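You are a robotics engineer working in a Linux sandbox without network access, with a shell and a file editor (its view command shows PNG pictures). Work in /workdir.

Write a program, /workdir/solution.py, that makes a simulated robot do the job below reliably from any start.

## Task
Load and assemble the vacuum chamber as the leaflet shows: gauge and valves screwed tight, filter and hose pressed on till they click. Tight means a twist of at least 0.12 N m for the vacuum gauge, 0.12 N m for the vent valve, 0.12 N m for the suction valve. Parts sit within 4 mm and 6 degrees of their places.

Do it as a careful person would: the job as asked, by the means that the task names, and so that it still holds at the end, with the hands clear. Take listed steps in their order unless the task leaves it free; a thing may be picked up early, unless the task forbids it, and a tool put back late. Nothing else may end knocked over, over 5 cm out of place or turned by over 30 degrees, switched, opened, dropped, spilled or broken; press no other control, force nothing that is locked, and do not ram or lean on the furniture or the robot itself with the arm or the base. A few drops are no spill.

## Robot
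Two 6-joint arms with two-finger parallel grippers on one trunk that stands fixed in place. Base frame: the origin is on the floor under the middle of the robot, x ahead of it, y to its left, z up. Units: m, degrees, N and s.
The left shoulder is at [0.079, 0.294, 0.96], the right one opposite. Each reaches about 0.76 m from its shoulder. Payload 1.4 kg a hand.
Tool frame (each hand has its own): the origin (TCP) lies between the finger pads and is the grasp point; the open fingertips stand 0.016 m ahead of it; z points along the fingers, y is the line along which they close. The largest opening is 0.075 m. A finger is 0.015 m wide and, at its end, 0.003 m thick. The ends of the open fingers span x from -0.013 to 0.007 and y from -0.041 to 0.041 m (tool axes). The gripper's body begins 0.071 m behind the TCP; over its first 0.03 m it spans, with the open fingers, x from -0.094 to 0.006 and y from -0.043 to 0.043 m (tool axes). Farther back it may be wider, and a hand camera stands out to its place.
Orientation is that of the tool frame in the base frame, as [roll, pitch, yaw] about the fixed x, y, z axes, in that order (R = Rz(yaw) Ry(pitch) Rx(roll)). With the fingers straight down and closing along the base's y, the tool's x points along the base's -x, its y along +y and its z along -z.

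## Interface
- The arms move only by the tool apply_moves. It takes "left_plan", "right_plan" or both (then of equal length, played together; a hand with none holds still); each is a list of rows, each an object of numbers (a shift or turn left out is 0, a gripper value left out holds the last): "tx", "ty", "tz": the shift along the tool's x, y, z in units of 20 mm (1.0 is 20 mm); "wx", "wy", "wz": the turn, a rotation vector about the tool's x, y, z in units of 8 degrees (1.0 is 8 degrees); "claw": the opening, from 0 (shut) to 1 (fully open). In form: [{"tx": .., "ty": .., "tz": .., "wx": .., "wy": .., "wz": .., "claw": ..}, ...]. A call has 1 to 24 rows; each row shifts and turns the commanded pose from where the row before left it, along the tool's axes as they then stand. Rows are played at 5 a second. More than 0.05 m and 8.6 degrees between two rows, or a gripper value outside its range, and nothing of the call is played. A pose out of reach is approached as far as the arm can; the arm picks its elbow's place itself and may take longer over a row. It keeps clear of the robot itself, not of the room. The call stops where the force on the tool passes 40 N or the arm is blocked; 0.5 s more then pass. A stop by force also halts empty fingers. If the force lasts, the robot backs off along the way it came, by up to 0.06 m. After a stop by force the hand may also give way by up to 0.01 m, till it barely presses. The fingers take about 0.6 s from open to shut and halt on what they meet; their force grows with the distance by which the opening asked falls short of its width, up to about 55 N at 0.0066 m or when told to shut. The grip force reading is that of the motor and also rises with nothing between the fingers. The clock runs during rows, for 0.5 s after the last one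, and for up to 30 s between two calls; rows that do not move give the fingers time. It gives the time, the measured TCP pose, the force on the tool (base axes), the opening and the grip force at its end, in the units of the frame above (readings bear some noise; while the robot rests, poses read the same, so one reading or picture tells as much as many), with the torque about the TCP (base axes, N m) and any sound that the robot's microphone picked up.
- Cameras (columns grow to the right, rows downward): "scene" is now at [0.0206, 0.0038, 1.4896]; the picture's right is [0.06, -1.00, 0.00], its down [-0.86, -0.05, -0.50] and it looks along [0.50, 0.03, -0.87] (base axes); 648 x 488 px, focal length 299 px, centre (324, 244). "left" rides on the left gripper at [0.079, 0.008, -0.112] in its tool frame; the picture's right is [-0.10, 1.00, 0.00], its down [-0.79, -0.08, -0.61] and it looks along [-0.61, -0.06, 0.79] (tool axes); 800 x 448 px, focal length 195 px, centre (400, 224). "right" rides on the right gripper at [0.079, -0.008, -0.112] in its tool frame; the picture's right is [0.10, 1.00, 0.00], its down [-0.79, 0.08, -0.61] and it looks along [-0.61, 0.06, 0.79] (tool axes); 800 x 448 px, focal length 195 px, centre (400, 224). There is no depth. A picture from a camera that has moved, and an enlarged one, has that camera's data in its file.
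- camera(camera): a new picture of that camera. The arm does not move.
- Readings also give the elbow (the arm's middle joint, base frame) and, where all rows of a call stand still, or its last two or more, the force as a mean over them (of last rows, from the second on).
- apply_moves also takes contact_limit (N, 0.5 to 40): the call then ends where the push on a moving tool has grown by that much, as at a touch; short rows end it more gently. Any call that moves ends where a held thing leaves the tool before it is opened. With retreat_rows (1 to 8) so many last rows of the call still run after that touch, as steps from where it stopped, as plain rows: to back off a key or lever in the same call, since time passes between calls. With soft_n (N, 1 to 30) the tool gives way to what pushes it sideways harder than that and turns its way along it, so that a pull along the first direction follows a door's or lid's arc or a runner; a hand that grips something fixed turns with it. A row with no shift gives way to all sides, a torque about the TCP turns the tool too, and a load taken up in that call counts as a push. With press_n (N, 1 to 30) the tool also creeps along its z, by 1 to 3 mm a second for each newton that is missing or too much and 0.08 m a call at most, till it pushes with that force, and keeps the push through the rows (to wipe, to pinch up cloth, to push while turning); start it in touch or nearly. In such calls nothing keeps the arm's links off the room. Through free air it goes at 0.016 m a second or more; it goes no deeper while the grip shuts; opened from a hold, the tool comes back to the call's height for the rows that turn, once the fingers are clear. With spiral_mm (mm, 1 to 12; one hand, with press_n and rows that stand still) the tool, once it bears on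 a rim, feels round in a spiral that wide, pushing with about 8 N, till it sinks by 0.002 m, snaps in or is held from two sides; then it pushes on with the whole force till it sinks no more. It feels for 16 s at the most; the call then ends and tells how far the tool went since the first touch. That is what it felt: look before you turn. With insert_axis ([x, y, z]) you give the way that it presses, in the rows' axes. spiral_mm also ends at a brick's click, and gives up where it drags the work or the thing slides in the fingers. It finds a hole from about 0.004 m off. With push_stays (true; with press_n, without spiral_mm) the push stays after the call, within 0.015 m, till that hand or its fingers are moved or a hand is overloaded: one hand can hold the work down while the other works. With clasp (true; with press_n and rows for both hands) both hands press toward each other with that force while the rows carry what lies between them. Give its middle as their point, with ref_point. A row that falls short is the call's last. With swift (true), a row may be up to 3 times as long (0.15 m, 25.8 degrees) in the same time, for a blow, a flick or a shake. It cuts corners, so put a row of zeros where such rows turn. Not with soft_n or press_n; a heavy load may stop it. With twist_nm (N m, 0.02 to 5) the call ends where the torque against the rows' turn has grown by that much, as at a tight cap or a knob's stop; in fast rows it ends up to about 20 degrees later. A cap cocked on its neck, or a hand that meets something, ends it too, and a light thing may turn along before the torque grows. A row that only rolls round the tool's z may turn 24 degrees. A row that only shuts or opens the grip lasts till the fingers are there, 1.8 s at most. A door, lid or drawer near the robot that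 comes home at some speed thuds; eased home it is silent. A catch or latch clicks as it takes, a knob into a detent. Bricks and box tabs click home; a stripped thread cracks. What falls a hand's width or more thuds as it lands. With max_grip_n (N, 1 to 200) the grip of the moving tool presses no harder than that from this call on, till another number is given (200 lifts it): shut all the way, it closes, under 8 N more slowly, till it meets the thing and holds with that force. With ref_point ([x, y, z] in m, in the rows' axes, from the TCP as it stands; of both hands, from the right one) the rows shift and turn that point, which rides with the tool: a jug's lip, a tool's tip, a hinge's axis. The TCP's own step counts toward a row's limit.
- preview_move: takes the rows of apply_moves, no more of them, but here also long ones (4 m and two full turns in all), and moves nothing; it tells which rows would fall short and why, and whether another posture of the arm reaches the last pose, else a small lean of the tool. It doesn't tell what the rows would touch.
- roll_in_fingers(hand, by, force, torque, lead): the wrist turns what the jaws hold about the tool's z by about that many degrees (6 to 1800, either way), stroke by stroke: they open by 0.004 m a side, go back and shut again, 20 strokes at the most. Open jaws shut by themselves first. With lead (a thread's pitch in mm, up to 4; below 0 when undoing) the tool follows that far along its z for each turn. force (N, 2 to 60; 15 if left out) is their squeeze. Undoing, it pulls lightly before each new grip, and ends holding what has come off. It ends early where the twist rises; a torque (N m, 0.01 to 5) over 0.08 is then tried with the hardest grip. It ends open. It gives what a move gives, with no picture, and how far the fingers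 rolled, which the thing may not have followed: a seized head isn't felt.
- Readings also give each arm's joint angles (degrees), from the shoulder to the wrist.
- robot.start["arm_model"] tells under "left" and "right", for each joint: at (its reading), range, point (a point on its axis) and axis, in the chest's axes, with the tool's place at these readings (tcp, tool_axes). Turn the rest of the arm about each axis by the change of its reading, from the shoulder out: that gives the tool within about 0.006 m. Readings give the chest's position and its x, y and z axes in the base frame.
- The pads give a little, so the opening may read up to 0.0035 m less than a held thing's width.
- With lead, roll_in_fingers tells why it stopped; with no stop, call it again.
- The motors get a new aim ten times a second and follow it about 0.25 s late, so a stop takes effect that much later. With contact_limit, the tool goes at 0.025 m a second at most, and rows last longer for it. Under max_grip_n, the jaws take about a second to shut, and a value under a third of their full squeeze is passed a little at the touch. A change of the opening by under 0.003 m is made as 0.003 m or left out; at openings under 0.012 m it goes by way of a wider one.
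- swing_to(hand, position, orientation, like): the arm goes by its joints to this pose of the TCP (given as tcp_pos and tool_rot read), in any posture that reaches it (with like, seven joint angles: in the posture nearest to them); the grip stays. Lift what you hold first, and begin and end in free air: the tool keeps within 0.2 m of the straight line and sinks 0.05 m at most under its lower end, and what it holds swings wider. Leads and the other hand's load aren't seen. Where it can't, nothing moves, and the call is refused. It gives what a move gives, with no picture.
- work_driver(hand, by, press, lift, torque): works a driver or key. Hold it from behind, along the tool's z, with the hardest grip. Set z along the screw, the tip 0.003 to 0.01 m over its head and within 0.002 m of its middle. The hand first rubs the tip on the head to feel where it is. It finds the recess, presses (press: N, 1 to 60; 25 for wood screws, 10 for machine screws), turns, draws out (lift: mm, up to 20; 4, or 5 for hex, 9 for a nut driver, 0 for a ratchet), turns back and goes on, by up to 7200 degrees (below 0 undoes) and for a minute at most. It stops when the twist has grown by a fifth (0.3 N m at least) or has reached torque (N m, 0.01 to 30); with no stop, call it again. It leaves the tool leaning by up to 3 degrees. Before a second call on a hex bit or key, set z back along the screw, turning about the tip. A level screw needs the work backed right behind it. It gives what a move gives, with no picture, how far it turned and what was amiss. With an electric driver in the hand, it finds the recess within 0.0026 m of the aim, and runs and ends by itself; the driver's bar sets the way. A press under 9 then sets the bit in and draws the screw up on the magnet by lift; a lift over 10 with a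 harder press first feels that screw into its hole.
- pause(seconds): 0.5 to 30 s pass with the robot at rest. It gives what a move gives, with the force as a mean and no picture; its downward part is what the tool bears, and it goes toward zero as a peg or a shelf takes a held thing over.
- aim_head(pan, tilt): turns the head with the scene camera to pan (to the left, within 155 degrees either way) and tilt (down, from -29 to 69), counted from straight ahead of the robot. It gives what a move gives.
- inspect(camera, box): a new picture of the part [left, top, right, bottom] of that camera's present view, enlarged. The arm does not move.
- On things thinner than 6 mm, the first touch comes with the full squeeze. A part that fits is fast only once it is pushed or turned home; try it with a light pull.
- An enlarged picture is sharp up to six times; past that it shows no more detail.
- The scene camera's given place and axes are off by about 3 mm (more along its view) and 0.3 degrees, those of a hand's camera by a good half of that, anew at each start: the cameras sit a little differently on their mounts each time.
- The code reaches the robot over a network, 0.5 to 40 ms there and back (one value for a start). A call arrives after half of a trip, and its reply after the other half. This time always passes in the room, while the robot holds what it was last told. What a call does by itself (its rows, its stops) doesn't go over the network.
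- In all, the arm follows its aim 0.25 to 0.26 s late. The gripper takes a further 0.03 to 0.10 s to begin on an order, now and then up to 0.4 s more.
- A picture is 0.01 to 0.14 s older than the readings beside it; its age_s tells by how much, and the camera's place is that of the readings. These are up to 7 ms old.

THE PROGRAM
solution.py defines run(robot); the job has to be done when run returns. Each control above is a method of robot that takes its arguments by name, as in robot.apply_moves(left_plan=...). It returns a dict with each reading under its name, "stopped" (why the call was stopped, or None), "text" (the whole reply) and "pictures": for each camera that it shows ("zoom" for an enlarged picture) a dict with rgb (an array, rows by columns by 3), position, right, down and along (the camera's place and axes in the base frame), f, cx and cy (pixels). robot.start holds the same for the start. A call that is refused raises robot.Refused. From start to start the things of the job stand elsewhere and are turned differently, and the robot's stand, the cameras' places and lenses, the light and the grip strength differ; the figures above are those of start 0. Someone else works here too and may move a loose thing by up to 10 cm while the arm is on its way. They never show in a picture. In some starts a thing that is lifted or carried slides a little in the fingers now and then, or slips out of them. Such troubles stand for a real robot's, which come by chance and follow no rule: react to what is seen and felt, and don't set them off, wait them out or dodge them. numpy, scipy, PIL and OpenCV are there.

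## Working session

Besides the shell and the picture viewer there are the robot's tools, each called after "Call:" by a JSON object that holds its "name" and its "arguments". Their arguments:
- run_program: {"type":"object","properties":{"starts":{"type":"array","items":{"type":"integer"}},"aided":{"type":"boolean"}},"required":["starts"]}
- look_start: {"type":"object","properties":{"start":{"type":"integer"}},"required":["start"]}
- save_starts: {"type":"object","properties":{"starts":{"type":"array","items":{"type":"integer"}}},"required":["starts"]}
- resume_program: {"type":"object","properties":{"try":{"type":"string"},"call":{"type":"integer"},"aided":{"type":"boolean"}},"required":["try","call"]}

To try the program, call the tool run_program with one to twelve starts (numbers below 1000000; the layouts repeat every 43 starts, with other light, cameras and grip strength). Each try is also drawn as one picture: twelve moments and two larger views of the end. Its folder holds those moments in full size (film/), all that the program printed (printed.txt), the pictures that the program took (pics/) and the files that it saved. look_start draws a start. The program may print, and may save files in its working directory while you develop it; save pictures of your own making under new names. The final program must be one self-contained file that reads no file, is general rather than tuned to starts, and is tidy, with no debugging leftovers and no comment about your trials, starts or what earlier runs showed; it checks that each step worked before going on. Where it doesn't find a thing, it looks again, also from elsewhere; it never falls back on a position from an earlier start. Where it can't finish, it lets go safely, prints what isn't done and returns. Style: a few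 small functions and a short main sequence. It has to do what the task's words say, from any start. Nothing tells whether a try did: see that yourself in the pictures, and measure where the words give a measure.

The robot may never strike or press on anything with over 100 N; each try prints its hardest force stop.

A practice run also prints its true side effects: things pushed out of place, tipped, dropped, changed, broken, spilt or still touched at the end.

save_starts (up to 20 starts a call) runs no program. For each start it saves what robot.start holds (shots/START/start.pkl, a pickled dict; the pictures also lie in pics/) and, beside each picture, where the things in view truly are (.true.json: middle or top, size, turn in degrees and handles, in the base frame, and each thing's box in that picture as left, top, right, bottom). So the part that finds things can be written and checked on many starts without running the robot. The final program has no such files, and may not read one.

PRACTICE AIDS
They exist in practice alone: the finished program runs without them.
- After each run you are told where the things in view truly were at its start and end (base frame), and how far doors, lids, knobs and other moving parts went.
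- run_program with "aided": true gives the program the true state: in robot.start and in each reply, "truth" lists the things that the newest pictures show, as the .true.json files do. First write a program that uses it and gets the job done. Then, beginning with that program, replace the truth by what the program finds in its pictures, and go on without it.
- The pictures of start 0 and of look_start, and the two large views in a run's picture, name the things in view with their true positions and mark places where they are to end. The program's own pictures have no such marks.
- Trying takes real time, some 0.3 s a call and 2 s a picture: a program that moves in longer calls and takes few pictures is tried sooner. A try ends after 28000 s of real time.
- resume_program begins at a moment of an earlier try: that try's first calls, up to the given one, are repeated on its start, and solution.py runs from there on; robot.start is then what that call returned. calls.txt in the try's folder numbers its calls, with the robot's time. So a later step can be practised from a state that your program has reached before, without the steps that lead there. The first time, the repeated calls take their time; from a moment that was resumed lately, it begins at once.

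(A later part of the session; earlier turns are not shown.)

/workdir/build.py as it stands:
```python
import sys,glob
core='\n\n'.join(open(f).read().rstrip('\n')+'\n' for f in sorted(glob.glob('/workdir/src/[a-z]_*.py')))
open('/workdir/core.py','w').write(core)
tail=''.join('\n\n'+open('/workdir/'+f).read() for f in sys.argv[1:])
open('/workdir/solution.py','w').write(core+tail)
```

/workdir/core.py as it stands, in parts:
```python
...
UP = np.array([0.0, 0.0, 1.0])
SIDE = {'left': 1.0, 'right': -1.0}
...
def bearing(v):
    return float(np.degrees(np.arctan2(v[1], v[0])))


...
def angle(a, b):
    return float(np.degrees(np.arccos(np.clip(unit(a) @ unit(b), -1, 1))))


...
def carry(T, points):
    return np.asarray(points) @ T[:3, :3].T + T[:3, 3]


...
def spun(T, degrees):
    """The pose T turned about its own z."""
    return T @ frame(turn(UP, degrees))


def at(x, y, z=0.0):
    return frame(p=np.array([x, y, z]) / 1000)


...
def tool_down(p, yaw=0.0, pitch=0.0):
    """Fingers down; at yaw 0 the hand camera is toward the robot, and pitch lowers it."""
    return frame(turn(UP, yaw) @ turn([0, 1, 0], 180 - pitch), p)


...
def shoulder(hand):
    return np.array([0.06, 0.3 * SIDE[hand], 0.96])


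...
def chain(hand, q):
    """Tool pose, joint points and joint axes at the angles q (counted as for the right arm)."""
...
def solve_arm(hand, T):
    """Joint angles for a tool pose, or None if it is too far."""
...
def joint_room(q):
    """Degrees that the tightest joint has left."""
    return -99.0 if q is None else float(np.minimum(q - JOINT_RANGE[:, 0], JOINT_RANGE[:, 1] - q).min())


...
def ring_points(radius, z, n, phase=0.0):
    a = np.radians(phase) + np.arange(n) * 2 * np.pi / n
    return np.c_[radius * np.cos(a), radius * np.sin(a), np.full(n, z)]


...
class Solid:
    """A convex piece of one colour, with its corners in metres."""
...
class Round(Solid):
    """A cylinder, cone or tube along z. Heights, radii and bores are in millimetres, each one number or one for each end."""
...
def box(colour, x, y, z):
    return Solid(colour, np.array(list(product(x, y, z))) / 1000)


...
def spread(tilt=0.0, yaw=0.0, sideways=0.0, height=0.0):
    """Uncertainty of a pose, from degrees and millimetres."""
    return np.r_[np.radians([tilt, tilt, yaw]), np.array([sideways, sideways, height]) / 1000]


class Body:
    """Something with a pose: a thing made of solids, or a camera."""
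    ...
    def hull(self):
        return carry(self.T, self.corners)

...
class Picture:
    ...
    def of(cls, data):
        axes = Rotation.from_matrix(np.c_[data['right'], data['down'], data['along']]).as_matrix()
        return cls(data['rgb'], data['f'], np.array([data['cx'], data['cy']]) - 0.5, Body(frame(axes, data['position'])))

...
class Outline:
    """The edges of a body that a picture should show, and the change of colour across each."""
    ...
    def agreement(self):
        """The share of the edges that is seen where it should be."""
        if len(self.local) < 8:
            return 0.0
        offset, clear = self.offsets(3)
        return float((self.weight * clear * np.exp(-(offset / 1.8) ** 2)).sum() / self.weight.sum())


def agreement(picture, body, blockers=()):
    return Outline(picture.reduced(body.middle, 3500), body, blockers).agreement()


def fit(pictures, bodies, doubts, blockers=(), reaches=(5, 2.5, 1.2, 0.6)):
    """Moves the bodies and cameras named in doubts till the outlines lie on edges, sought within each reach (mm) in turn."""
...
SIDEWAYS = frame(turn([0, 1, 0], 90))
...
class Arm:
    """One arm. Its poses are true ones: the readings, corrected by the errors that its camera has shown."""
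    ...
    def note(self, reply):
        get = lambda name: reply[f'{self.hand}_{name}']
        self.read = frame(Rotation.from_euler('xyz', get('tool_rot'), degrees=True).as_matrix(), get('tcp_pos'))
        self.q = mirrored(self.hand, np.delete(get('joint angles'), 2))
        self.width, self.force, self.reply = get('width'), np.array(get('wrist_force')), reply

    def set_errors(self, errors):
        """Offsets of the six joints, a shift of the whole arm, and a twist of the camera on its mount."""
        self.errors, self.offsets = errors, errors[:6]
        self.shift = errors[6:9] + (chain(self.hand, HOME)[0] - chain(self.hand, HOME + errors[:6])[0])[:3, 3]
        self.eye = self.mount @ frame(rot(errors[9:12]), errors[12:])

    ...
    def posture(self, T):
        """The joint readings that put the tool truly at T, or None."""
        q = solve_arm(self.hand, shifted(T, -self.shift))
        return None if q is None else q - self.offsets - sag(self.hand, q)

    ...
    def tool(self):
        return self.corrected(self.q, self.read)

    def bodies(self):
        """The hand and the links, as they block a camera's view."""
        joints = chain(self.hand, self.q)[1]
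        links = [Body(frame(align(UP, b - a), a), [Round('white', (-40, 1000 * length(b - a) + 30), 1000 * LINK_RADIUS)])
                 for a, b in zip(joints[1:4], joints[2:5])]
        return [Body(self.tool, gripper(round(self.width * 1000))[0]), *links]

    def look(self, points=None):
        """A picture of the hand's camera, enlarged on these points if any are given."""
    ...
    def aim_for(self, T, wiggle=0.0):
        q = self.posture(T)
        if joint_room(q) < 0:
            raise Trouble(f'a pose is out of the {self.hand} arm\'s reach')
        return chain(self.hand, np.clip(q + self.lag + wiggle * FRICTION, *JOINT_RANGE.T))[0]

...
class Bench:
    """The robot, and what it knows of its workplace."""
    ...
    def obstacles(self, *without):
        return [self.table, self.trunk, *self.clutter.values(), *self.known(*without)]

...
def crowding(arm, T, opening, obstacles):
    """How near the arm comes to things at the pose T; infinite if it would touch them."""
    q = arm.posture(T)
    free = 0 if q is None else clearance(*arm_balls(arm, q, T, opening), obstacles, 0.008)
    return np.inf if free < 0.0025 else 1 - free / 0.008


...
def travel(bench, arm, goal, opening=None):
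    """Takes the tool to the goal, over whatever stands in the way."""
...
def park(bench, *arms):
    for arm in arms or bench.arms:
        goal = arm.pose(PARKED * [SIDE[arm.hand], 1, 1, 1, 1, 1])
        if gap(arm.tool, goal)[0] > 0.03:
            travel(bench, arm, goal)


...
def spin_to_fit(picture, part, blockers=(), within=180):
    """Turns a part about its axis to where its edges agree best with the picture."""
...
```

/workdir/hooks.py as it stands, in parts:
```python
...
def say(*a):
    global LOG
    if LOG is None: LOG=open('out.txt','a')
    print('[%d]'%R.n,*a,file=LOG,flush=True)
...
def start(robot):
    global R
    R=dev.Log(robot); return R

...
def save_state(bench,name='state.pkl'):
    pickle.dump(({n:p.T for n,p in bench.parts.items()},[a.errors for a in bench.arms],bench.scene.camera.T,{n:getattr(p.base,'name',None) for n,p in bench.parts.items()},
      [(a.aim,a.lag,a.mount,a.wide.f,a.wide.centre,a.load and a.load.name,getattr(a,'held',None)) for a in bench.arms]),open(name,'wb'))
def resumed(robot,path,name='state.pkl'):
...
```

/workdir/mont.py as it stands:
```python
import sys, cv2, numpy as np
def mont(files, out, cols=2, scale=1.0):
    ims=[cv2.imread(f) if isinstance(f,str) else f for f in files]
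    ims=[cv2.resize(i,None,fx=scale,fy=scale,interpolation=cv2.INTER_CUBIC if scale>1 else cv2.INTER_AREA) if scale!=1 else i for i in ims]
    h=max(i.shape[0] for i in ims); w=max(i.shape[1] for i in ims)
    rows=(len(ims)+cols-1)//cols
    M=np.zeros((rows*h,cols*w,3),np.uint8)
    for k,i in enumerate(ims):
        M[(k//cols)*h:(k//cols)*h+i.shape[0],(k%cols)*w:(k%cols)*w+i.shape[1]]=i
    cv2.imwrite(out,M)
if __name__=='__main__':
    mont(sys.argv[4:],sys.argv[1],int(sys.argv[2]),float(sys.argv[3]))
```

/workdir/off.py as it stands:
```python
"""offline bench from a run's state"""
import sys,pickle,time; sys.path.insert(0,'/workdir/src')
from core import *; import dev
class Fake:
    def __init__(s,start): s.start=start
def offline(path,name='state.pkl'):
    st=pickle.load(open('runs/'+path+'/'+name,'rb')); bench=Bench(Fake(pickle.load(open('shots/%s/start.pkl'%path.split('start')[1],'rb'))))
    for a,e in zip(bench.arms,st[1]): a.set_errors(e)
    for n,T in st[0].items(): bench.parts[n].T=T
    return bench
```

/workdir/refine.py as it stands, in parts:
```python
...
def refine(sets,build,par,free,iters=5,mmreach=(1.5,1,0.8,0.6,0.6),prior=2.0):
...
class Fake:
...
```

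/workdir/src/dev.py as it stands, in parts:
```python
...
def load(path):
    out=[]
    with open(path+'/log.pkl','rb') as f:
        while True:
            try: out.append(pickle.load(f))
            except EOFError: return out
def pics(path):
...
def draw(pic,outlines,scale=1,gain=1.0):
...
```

View /workdir/v/a.jpg

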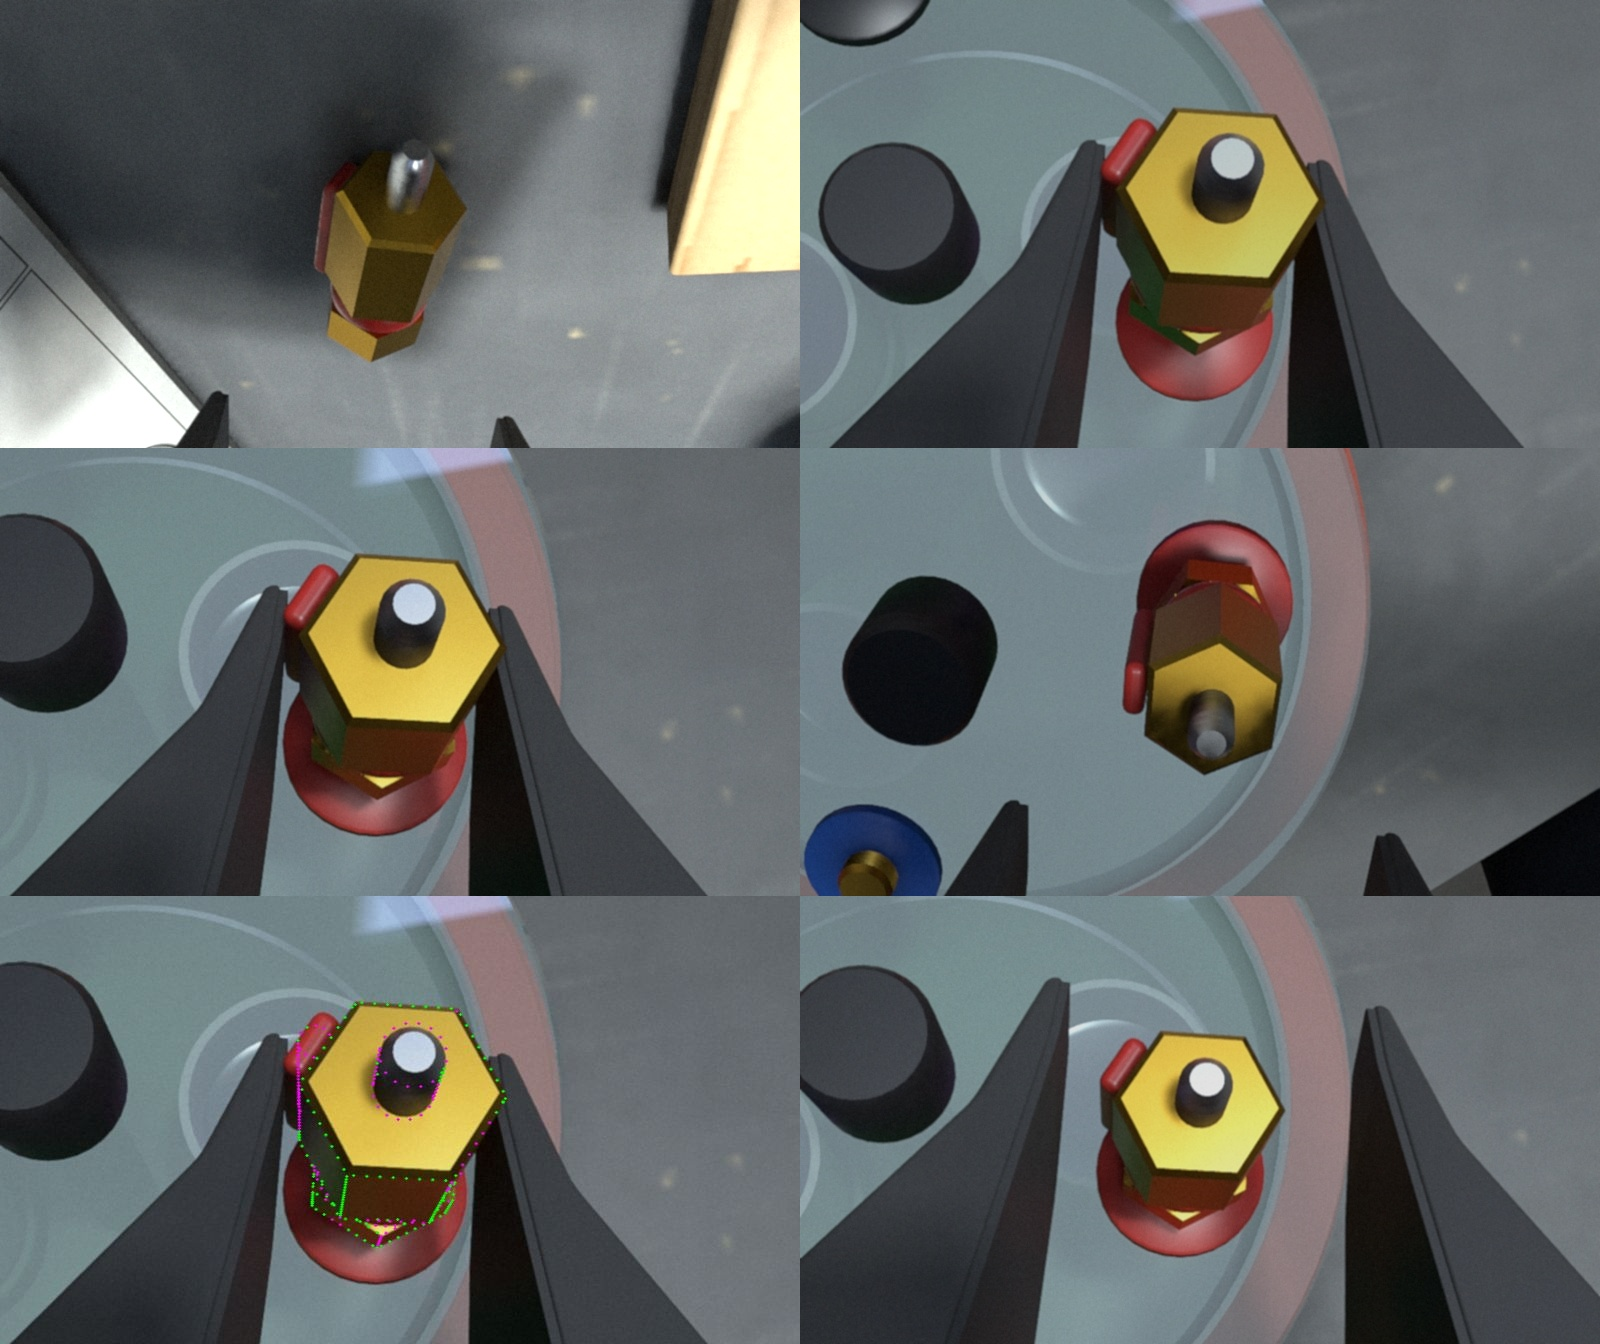

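```bash
cd /workdir; cat > x3.py <<'E'
def run(robot):
    bench=resumed(robot,'014_start4'); P=bench.parts
    try:
        for name,arm in (('suction valve',1),('filter',1),('gauge',1),('coupler',0)):
            arm=bench.arms[arm]; part=P[name]; n=0
            home=bearing(part.p-shoulder(arm.hand))
            for yaw,pitch in ((-100,0),(-70,30),(-30,45),(0,60),(0,20),(30,45),(70,30),(100,0)):
                T=tool_down(part.middle+0.045*UP,home+yaw,pitch)
                if joint_room(arm.posture(T))<3 or crowding(arm,T,0.075,bench.obstacles())>0.5: continue
                try: travel(bench,arm,T,0.075)
                except Trouble: continue
                arm.look(part.middle + (part.hull - part.middle)*1.3); n+=1
            say(name,n)
            if name in('gauge','coupler'): park(bench,arm)
        save_state(bench)
    except Exception: say(traceback.format_exc()); print(traceback.format_exc()[-600:])
E
python build.py hooks.py x3.py
```

```text
(no output)
```

Call:
{"name": "resume_program", "arguments": {"try": "runs/014_start4", "call": 167, "aided": true}}

```text
start 4: the program ran to its end; ended at 396 s after 61 calls; force stops 0; side effects: none; picture: runs/023_start4/film.png
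truly, at the start (base frame, m): chamber pot middle [0.382, 0.069, 0.782], turned -90.0 degrees; cup carrier middle [0.328, 0.263, 0.774], turned -79.0 degrees; silicone cup middle [0.277, 0.427, 0.769], turned -133.0 degrees; silicone cup middle [0.254, 0.037, 0.769], turned 107.0 degrees; rim gasket middle [0.524, 0.311, 0.747], turned -89.0 degrees; chamber lid middle [0.362, -0.164, 0.76], turned -93.0 degrees; vacuum gauge middle [0.56, -0.333, 0.764], turned 44.0 degrees; vent valve middle [0.586, -0.044, 0.75], turned -18.0 degrees; suction valve middle [0.598, -0.14, 0.75], turned 50.0 degrees; air filter middle [0.584, -0.205, 0.749], turned 95.0 degrees; hose coupler middle [0.405, 0.435, 0.763], turned -90.0 degrees; fittings holder middle [0.507, -0.174, 0.752], turned -88.0 degrees; vacuum hose middle [0.649, 0.395, 0.754]
truly, at the end (base frame, m): chamber pot middle [0.382, 0.069, 0.782], turned -90.0 degrees; cup carrier middle [0.38, 0.07, 0.78], turned -90.0 degrees; silicone cup middle [0.379, 0.111, 0.779], turned 16.0 degrees; silicone cup middle [0.38, 0.028, 0.779], turned 89.0 degrees; rim gasket middle [0.381, 0.069, 0.821], turned -60.0 degrees; chamber lid middle [0.38, 0.069, 0.842], turned -90.0 degrees; vacuum gauge middle [0.56, -0.333, 0.764], turned 44.0 degrees; vent valve middle [0.586, -0.044, 0.75], turned -18.0 degrees; suction valve middle [0.598, -0.14, 0.75], turned 50.0 degrees; air filter middle [0.584, -0.205, 0.749], turned 95.0 degrees; hose coupler middle [0.405, 0.435, 0.763], turned -90.0 degrees; glue bottle middle [-0.05, -0.87, 0.987], turned -80.0 degrees
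```

```bash
cd /workdir; R=runs/$(ls runs|tail -1); cat $R/out.txt; python - <<E
import cv2,numpy as np,glob
from mont import mont
def c(f,g=None):
    im=cv2.imread(f)[:,176:624]; im=cv2.convertScaleAbs(im,alpha=min(2.5,100/np.median(im))); return im
fs=sorted(glob.glob('$R/pics/*zoom.png')); print(len(fs))
mont([c(f) for f in fs],'v/a.jpg',6,0.7)
E
```

```text
[10] suction valve 4
[26] filter 8
[43] gauge 8
[60] coupler 8
28
```

View /workdir/v/a.jpg

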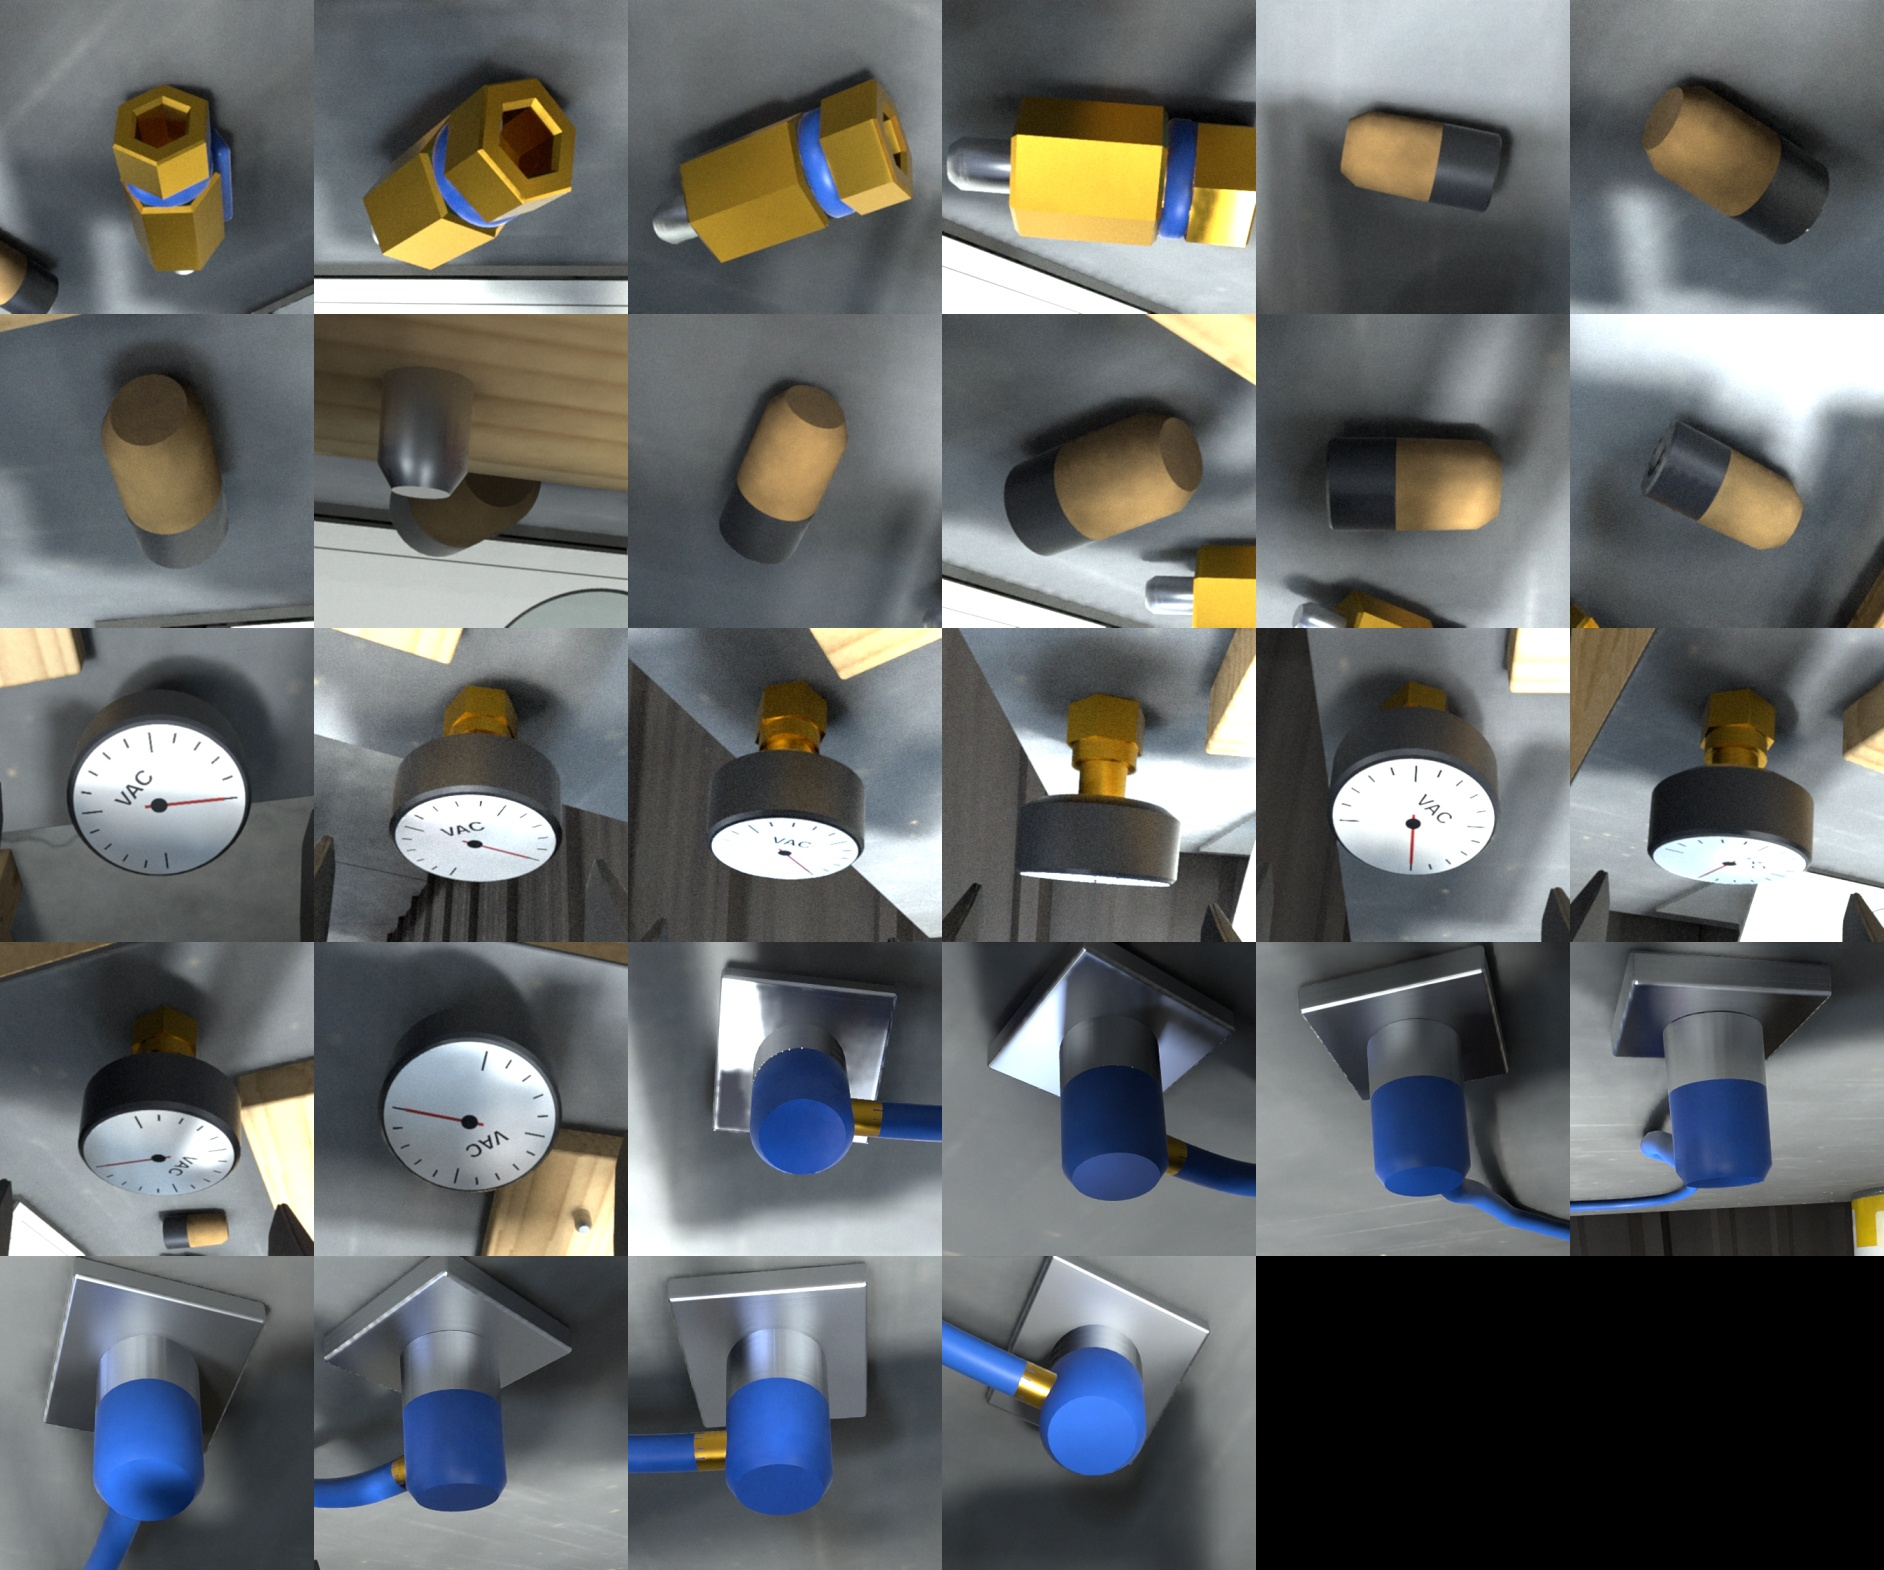

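```bash
cd /workdir; cat > r4.py <<'E'
from refine import *
def hexa(c,z,flats,phase=0): return Solid(c,np.vstack([ring_points(f/3**.5,h,6,phase) for h,f in zip(z,np.broadcast_to(flats,2))])/1000)
def build(p):
    g=lambda n:p[n]
    def valve(c,k): return [hexa('brass',(0,g(k+'n1')),g(k+'nf')),Round(c,(g('c0'),g('c1')),g(k+'cr')),hexa('brass',(g('b0'),g('b1')),g('bf'),30),Round('grey',(g('b1'),g('p1')),g('pr')),Round('grey',(g('p1'),53.8),(g('pr'),g('pt'))),
       box(c,(g('l0'),g('l1')),(-g('lw'),g('lw')),(g('lz0'),g('lz1')))]
    return {'suction valve':valve('blue','s'),'vent valve':valve('red','v'),
     'gauge':[hexa('brass',(0,g('gn1')),g('gnf')),hexa('brass',(g('gn1'),g('gq1')),g('gqf'),g('gph')),Round('brass',(g('gq1'),g('gc0')),g('gsr')),Round('black',(g('gc0'),g('gc1')),g('gcr')),Round('black',(g('gc1'),47.7),(g('gcr'),g('gtr'))),Round('white',(47.7,48),g('gfr'))],
     'filter':[Round('black',(0,g('f1')),g('fr'),bore=3.8),Round('tan',(g('f1'),g('f2')),g('fr')),Round('tan',(g('f2'),g('f3')),(g('fr'),g('ft')))],
     'coupler':[Round('grey',(0,g('k1')),g('kr'),bore=4.4),Round('blue',(g('k1'),g('k2')),g('kr')),Round('blue',(g('k2'),g('k3')),(g('kr'),g('kt'))),Round('brass',(10,g('kb')),g('kbr'),place=at(0,0,g('kz'))@SIDEWAYS)]}
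par=dict(sn1=10.5,vn1=10.5,snf=21,vnf=19,scr=10.3,vcr=9.5,c0=11,c1=15.3,b0=15.8,b1=41.3,bf=21,p1=50.5,pr=3.6,pt=2.4,l0=11.3,l1=14,lw=4,lz0=17,lz1=41,
  gn1=11,gnf=19,gq1=18,gqf=16,gph=0,gc0=29,gsr=6,gc1=46.1,gcr=24,gtr=22.4,gfr=22.3,f1=13,f2=29.5,f3=34,fr=8.8,ft=6,k1=13.5,k2=30,k3=33,kr=10.9,kt=9,kb=16,kbr=3.8,kz=22.2)
def views(path,state=None):
    P=[p for p in dev.pics(path)]; st=pickle.load(open('shots/4/start.pkl','rb')); arms={h:Arm(Fake(st),h) for h in SIDE}
    S=pickle.load(open((state or path)+'/state.pkl','rb'))
    for a,e in zip(arms.values(),S[1]): a.set_errors(e)
    V=[]
    for p in P:
        if p['kind']=='zoom' and p['cam']!='scene':
            a=arms[p['cam']]; a.note(p['state']); v=Picture.of(p); v.camera=Body(a.tool@a.eye); v.camera.doubt=spread(0.3,0.3,0.7,0.7); v.blk=a.bodies()[:1]; v.n=p['n']; V.append(v)
    return V,S[0]
if __name__=='__main__':
    V,T=views('runs/023_start4'); S=build(par); sets=[]
    for n,vs in (('suction valve',V[:4]),('filter',V[4:7]+V[8:12]),('gauge',V[12:20]),('coupler',V[20:])):
        b=Body(T[n],S[n]); b.name=n; b.doubt=spread(5,5,3,3); b.spins=range(0,360,15) if n!='gauge' else range(0,60,5)
        fit(vs,[b],{b:spread(8,8,5,5)},(),(8,4,2))
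        if n!='filter':
            T0=b.T; sc=[]
            for s in b.spins: b.T=spun(T0,s); sc.append(sum(agreement(v,b) for v in vs))
            b.T=spun(T0,b.spins[np.argmax(sc)])
        fit(vs,[b],{b:spread(8,8,5,5),**{v.camera:v.camera.doubt for v in vs}},(),(3,2,1)); print(n,b.middle,[round(agreement(v,b),2) for v in vs]); sets.append(([b],vs))
    V,T=views('runs/016_start4'); V2,_=views('runs/019_start4'); 
    for v,T0 in ((V[0],pickle.load(open('runs/014_start4/state.pkl','rb'))[0]['vent valve']),(V[3],T['vent valve']),(V2[0],_['vent valve'])):
        b=Body(T0,S['vent valve']); b.name='vent valve'; b.doubt=spread(5,5,3,3); b.spins=range(0,360,15); v.camera.doubt*=0
        fit([v],[b],{b:spread(8,8,5,5)},v.blk,(8,4,2)); spin_to_fit(v,b,v.blk); fit([v],[b],{b:spread(8,8,5,5)},v.blk,(3,2,1)); print(agreement(v,b,v.blk)); sets.append(([b],[v]))
    refine(sets,build,par,[k for k in par if k!='gph'],iters=7)
    for B,vs in sets: print(B[0].name,B[0].middle,B[0].hull[:,2].min(),angle(B[0].axis,UP),[round(agreement(v,B[0],v.blk),2) for v in vs])
    ims=[dev.draw(v,[Outline(v,B[0],v.blk)],gain=min(2.5,100/np.median(v.rgb)))[:,176:624] for B,vs in sets for v in vs[::2 if len(vs)>4 else 1]]
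    mont(ims,'v/a.jpg',5,0.85)
E
python r4.py
```

```text
suction valve [ 0.5987 -0.1386  0.7502] [0.64, 0.62, 0.64, 0.71]
filter [ 0.5845 -0.2031  0.7487] [0.65, 0.84, 0.74, 0.75, 0.84, 0.79, 0.65]
gauge [ 0.5607 -0.3321  0.7643] [0.72, 0.76, 0.7, 0.61, 0.77, 0.63, 0.53, 0.75]
coupler [0.409  0.4352 0.7611] [0.77, 0.8, 0.7, 0.55, 0.73, 0.68, 0.74, 0.71]Traceback (most recent call last):
  File "/workdir/r4.py", line 32, in <module>
    V,T=views('runs/016_start4'); V2,_=views('runs/019_start4');
                                       ~~~~~^^^^^^^^^^^^^^^^^^^
  File "/workdir/r4.py", line 20, in views
    a=arms[p['cam']]; a.note(p['state']); v=Picture.of(p); v.camera=Body(a.tool@a.eye); v.camera.doubt=spread(0.3,0.3,0.7,0.7); v.blk=a.bodies()[:1]; v.n=p['n']; V.append(v)
      ~~~~^^^^^^^^^^
KeyError: 'zoom'
```

View /workdir/v/a.jpg

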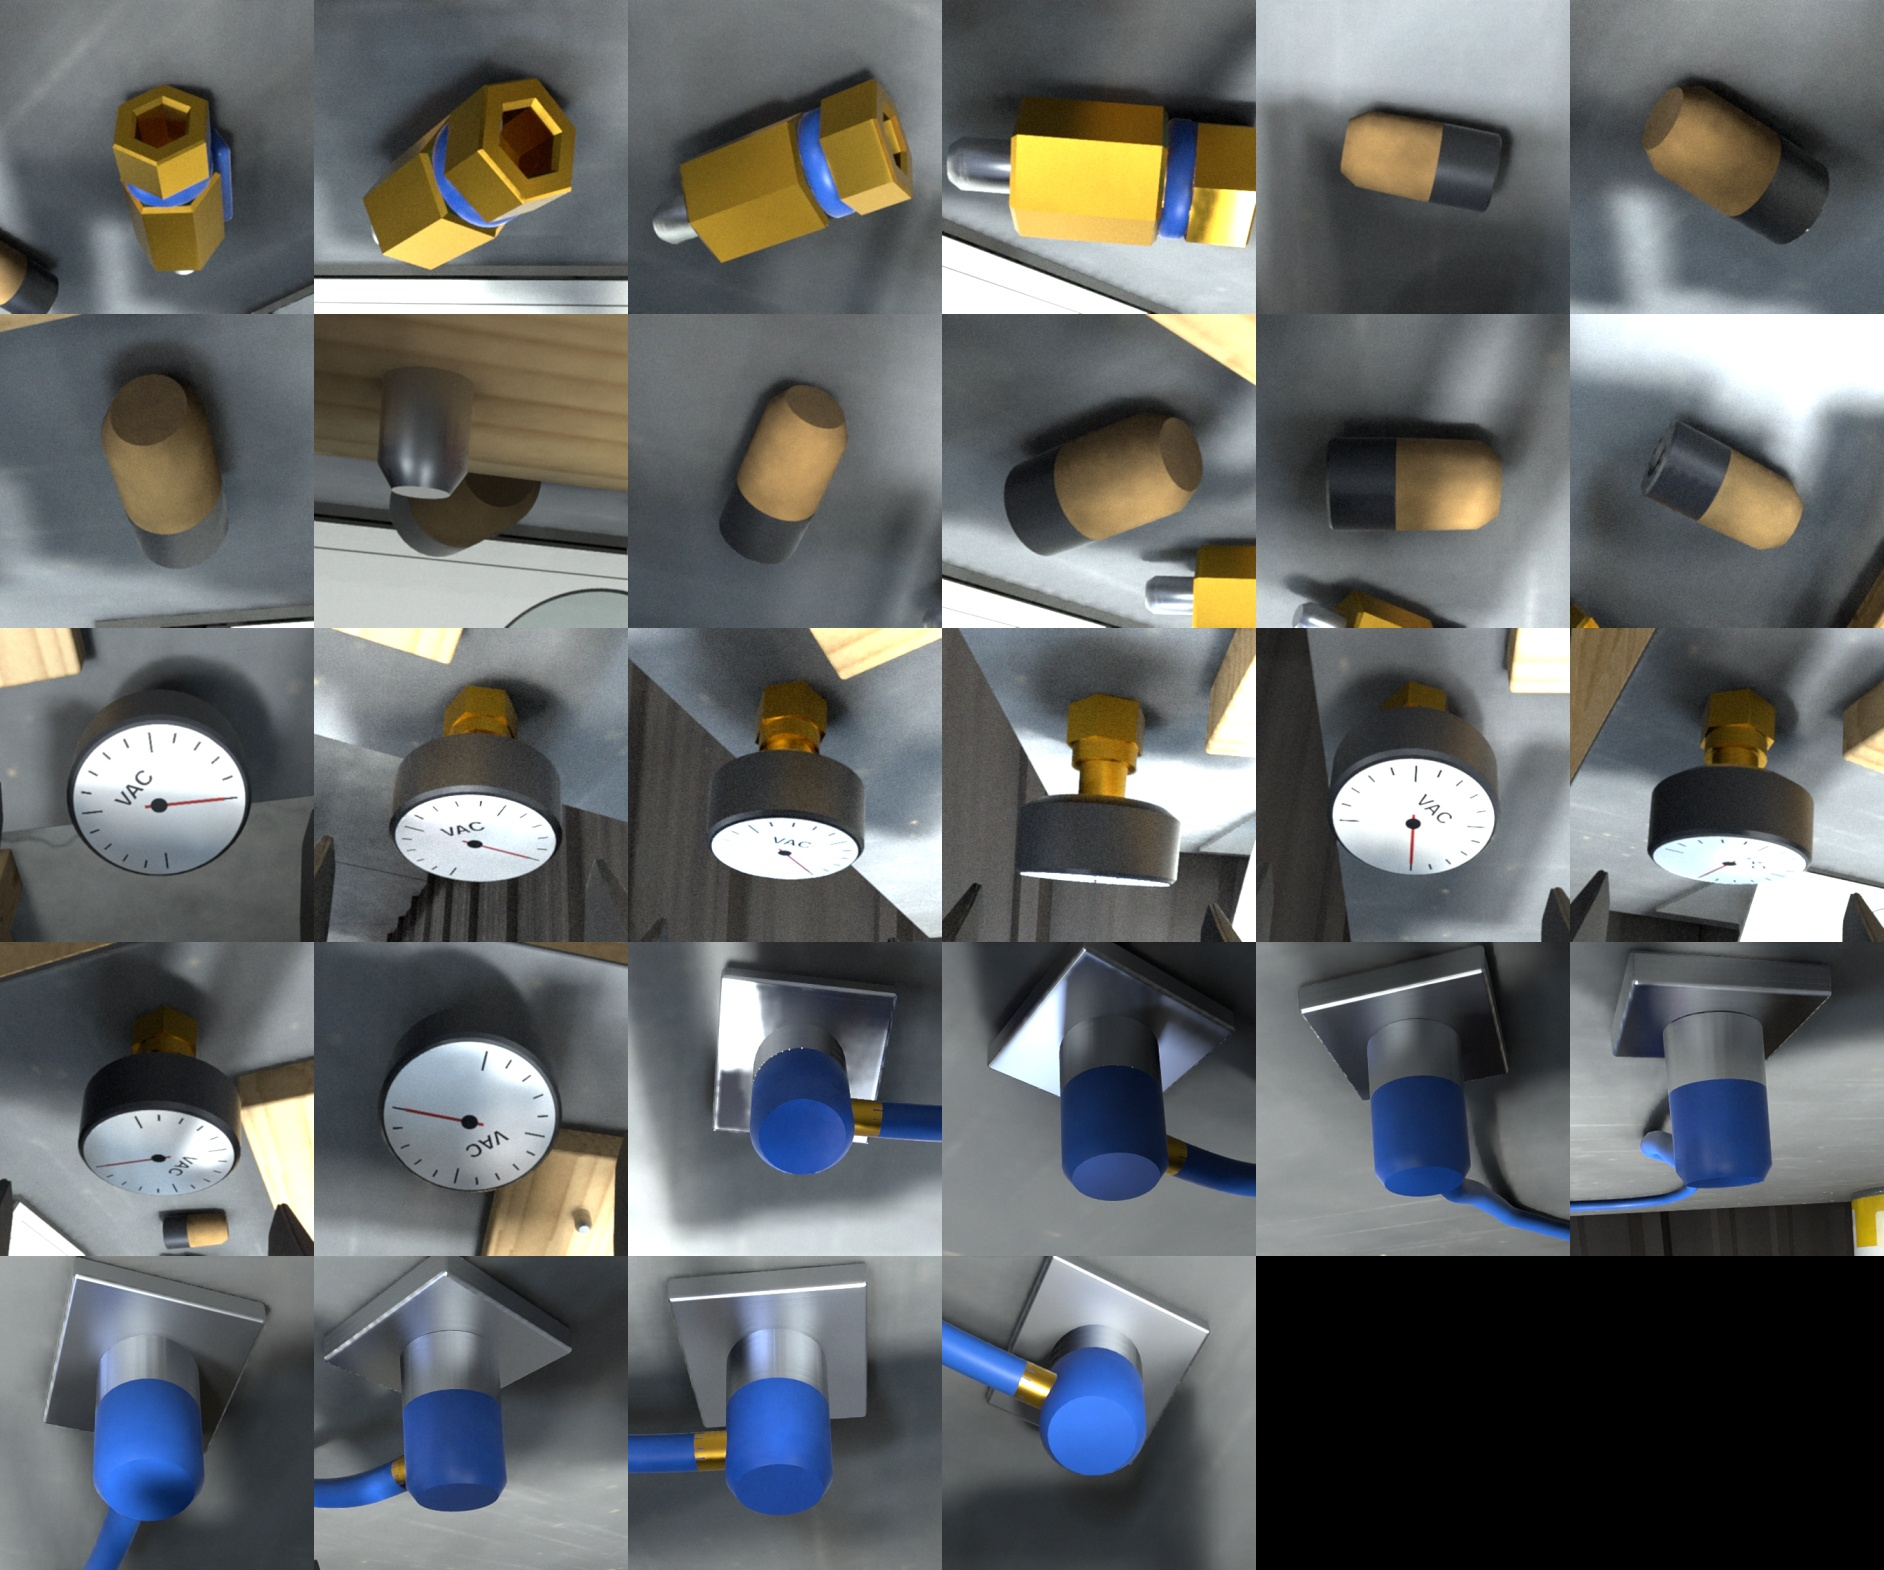

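```bash
cd /workdir; sed -i "s/if p\['kind'\]=='zoom' and p\['cam'\]!='scene':/if p['kind']=='zoom' and p['cam'] in SIDE:/; s/mont(ims,'v\/a.jpg',5,0.85)/mont(ims,'v\/a.jpg',6,0.62)/" r4.py; python r4.py
```

```text
suction valve [ 0.5987 -0.1386  0.7502] [0.64, 0.62, 0.64, 0.71]
filter [ 0.5845 -0.2031  0.7487] [0.65, 0.84, 0.74, 0.75, 0.84, 0.79, 0.65]
gauge [ 0.5607 -0.3321  0.7643] [0.72, 0.76, 0.7, 0.61, 0.77, 0.63, 0.53, 0.75]
coupler [0.409  0.4352 0.7611] [0.77, 0.8, 0.7, 0.55, 0.73, 0.68, 0.74, 0.71]
0.6439043631931591
0.694941259059846
0.6596445039411273
sn1=10.56(0.14) vn1=10.68(0.50) snf=20.27(0.11) vnf=19.71(0.28) scr=10.34(0.10) vcr=9.92(0.24) c0=10.56(0.15) c1=15.31(0.16) b0=15.23(0.16) b1=40.70(0.19) bf=21.15(0.20) p1=51.22(0.29) pr=3.54(0.08) pt=2.50(0.14) l0=11.45(0.14) l1=14.20(0.16) lw=4.16(0.28) lz0=17.39(0.60) lz1=38.70(0.88) gn1=10.95(0.32) gnf=20.09(0.19) gq1=19.02(0.41) gqf=16.36(0.43) gc0=30.14(0.11) gsr=6.75(0.34) gc1=46.18(0.07) gcr=23.93(0.07) gtr=22.26(0.07) gfr=22.26(0.06) f1=12.71(0.09) f2=29.12(0.16) f3=33.58(0.14) fr=8.81(0.04) ft=6.08(0.07) k1=13.12(0.11) k2=29.23(0.17) k3=32.40(0.16) kr=10.98(0.04) kt=8.97(0.06) kb=17.01(0.12) kbr=3.80(0.08) kz=21.45(0.18)
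suction valve [ 0.5983 -0.1391  0.7505] 0.7391784216065801 91.14027895180669 [0.75, 0.75, 0.71, 0.73]
filter [ 0.5837 -0.2029  0.7487] 0.7392473819503723 92.90788767189026 [0.65, 0.84, 0.74, 0.76, 0.84, 0.81, 0.66]
gauge [ 0.5603 -0.3317  0.7645] 0.7404488630182158 0.5281747528288251 [0.74, 0.84, 0.78, 0.65, 0.81, 0.71, 0.65, 0.76]
coupler [0.4094 0.4354 0.7619] 0.7452902896636606 0.726187538523567 [0.78, 0.83, 0.74, 0.67, 0.73, 0.75, 0.78, 0.74]
vent valve [ 0.5864 -0.0412  0.7508] 0.7406686569276453 90.27229781024708 [0.66]
vent valve [0.3537 0.0216 0.8854] 0.8583028104014421 0.9569217440175201 [0.68]
vent valve [0.3533 0.022  0.8745] 0.8474484183015196 0.9168126471410848 [0.68]
```

```bash
cd /workdir; cat > kp.py <<'E'
from off import *
b=offline('020_start4'); arm=b.arms[1]; lid=b.parts['lid']
rows=[]
for run,stud,ys in (('021_start4',[0.0485,-0.028,0.056],[0,-20,-30,-35,-38,-41,-44,-47,-50,-53,-56,-59,-62,*range(-59,-20,4)]),('022_start4',[0.045,-0.033,0.034],range(160,30,-10))):
    L=[e for e in dev.load('runs/'+run) if e['call']==('pause' if run<'022' else 'apply_moves')][-len(ys):]
    for e,y in zip(L,ys):
        arm.note(e['reply']); aim=solve_arm('right',arm.aim_for(tool_down(carry(lid.T,stud),y))); q=solve_arm('right',arm.read)
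        T,P,A=chain('right',q); F=arm.force; M=np.array(e['reply']['right_moment'])
        tau=(A*(np.cross(T[:3,3]-P,F)+M)).sum(1); rows.append((np.radians(q-aim),tau))
D,Tq=[np.array(x) for x in zip(*rows)]
for j in range(6):
    c=np.polyfit(D[:,j],Tq[:,j],1); print(j,c.round(2),'rms',np.std(np.polyval(c,D[:,j])-Tq[:,j]).round(3),'range',np.ptp(Tq[:,j]).round(2))
import json,glob
for n in range(32):
    f=glob.glob('shots/%d/pics/*scene*.true.json'%n)
    if f:
        d=json.load(open(f[0])); g=lambda k:[t for t in d if t['name']==k]
        print(n,[(g(k)[0]['centre'][:2],g(k)[0]['yaw']) if k=='chamber pot' else g(k)[0]['yaw'] for k in ('chamber pot','cup carrier','chamber lid') if g(k)],end=' | ')
E
python kp.py; ls runs | head -20; ls runs/00*/pics | wc -l
```

```text
0 [53.62 -0.03] rms 0.568 range 3.68
1 [40.86 -0.07] rms 0.787 range 5.18
2 [40.44 -0.23] rms 0.788 range 4.34
3 [11.17  0.04] rms 0.732 range 2.49
4 [ 5.7  -0.08] rms 0.106 range 0.58
5 [ 4.96 -0.01] rms 0.108 range 0.9
001_start0
003_start6
005_start0
006_start0
006_start23
006_start4
007_start4
008_start29
008_start4
009_start0
010_start4
011_start4
012_start4
013_start4
014_start4
015_start4
016_start4
017_start4
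018_start4
019_start4
707Traceback (most recent call last):
  File "/workdir/kp.py", line 18, in <module>
    print(n,[(g(k)[0]['centre'][:2],g(k)[0]['yaw']) if k=='chamber pot' else g(k)[0]['yaw'] for k in ('chamber pot','cup carrier','chamber lid') if g(k)],end=' | ')
                                                                                                                                                    ~^^^
  File "/workdir/kp.py", line 17, in <lambda>
    d=json.load(open(f[0])); g=lambda k:[t for t in d if t['name']==k]
                                                         ~^^^^^^^^
TypeError: string indices must be integers, not 'str'
```

```bash
cd /workdir; python - <<'E'
import json,glob
for n in range(32):
    f=glob.glob('shots/%d/pics/*scene*.true.json'%n)
    if f:
        d=json.load(open(f[0])); d=d['things']; g=lambda k:[t for t in d if t['name']==k]
        print(n,*[(*g(k)[0]['centre'][:2],int(g(k)[0]['yaw'])) if k=='chamber pot' else int(g(k)[0]['yaw']) for k in ('chamber pot','cup carrier','chamber lid') if g(k)],end=' | ')
E
ls v; for r in runs/00*; do echo $r $(ls $r/pics | wc -l); done; ls old
```

```text
0 (0.442, 0.027, -92) 102 85 | 1 (0.495, 0.024, -91) -110 -95 | 2 (0.364, -0.063, -89) 97 -10 | 3 (0.383, 0.016, -92) -15 87 | 4 (0.382, 0.069, -90) -79 -93 | 5 (0.413, -0.075, 93) -150 -25 | 6 (0.389, -0.08, -95) 85 -41 | 7 (0.411, 0.134, -90) -99 114 | 8 (0.475, 0.015, -90) 103 -80 | 9 (0.449, 0.041, 86) -82 -133 | 10 (0.359, -0.091, -92) -122 -70 | 11 (0.445, 0.068, -87) -94 -89 | 12 (0.452, 0.119, -95) -86 -90 | 13 (0.425, 0.015, -90) 125 -32 | 14 (0.375, 0.115, -90) 2 -71 | 15 (0.343, -0.065, -91) -90 -87 | 16 (0.381, -0.004, -93) 3 13 | 17 (0.471, 0.045, -86) -88 -20 | 18 (0.474, 0.038, -89) 9 55 | 19 (0.425, 0.115, -90) -154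 -12 | 20 (0.352, 0.013, 87) -99 -98 | 21 (0.498, 0.028, -101) -87 -28 | 22 (0.455, 0.038, -97) -83 133 | 23 (0.508, 0.028, -91) -106 173 | 24 (0.357, -0.072, -94) 136 -143 | 25 (0.494, 0.091, -89) -99 174 | 26 (0.449, -0.069, 167) 56 75 | 27 (0.465, 0.048, -95) -82 -51 | 28 (0.435, 0.001, -85) 70 -76 | 29 (0.444, 0.024, -87) -165 67 | 30 (0.425, 0.088, -86) 97 -90 | 31 (0.375, -0.085, -90) -71 -172 | a.jpg
a.png
b.png
runs/001_start0 24
runs/003_start6 6
runs/005_start0 8
runs/006_start0 72
runs/006_start23 72
runs/006_start4 72
runs/007_start4 146
runs/008_start29 148
runs/008_start4 134
runs/009_start0 6
refine.py
src1
t1.py
t10.py
t11.py
t12.py
t13.py
t14.py
t15.py
t16.py
t2.py
t3.py
t4.py
t5.py
t6.py
t7.py
t8.py
t9.py
```

```bash
cd /workdir; cat > x4.py <<'E'
def run(robot):
    bench=Bench(robot); park(bench); robot.aim_head(pan=0,tilt=60)
    r=robot.camera(camera='scene'); wide=r['pictures']['scene']; tiles=[]
    for top in (108,189,270):
        for left in range(54,594,108):
            tiles.append(robot.inspect(camera='scene',box=[left,top,left+108,top+81])['pictures']['zoom'])
    print([(t['rgb'].shape,round(t['f'],1),round(t['cx'],1),round(t['cy'],1)) for t in tiles[:7:3]])
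    import pickle; pickle.dump((wide,tiles,r.get('truth'),[a.reply for a in bench.arms][-1] and {k:v for k,v in bench.arms[-1].reply.items() if k!='pictures'},[(a.q,a.read) for a in bench.arms]),open('scan.pkl','wb'))
E
python build.py x4.py
```

```text
(no output)
```

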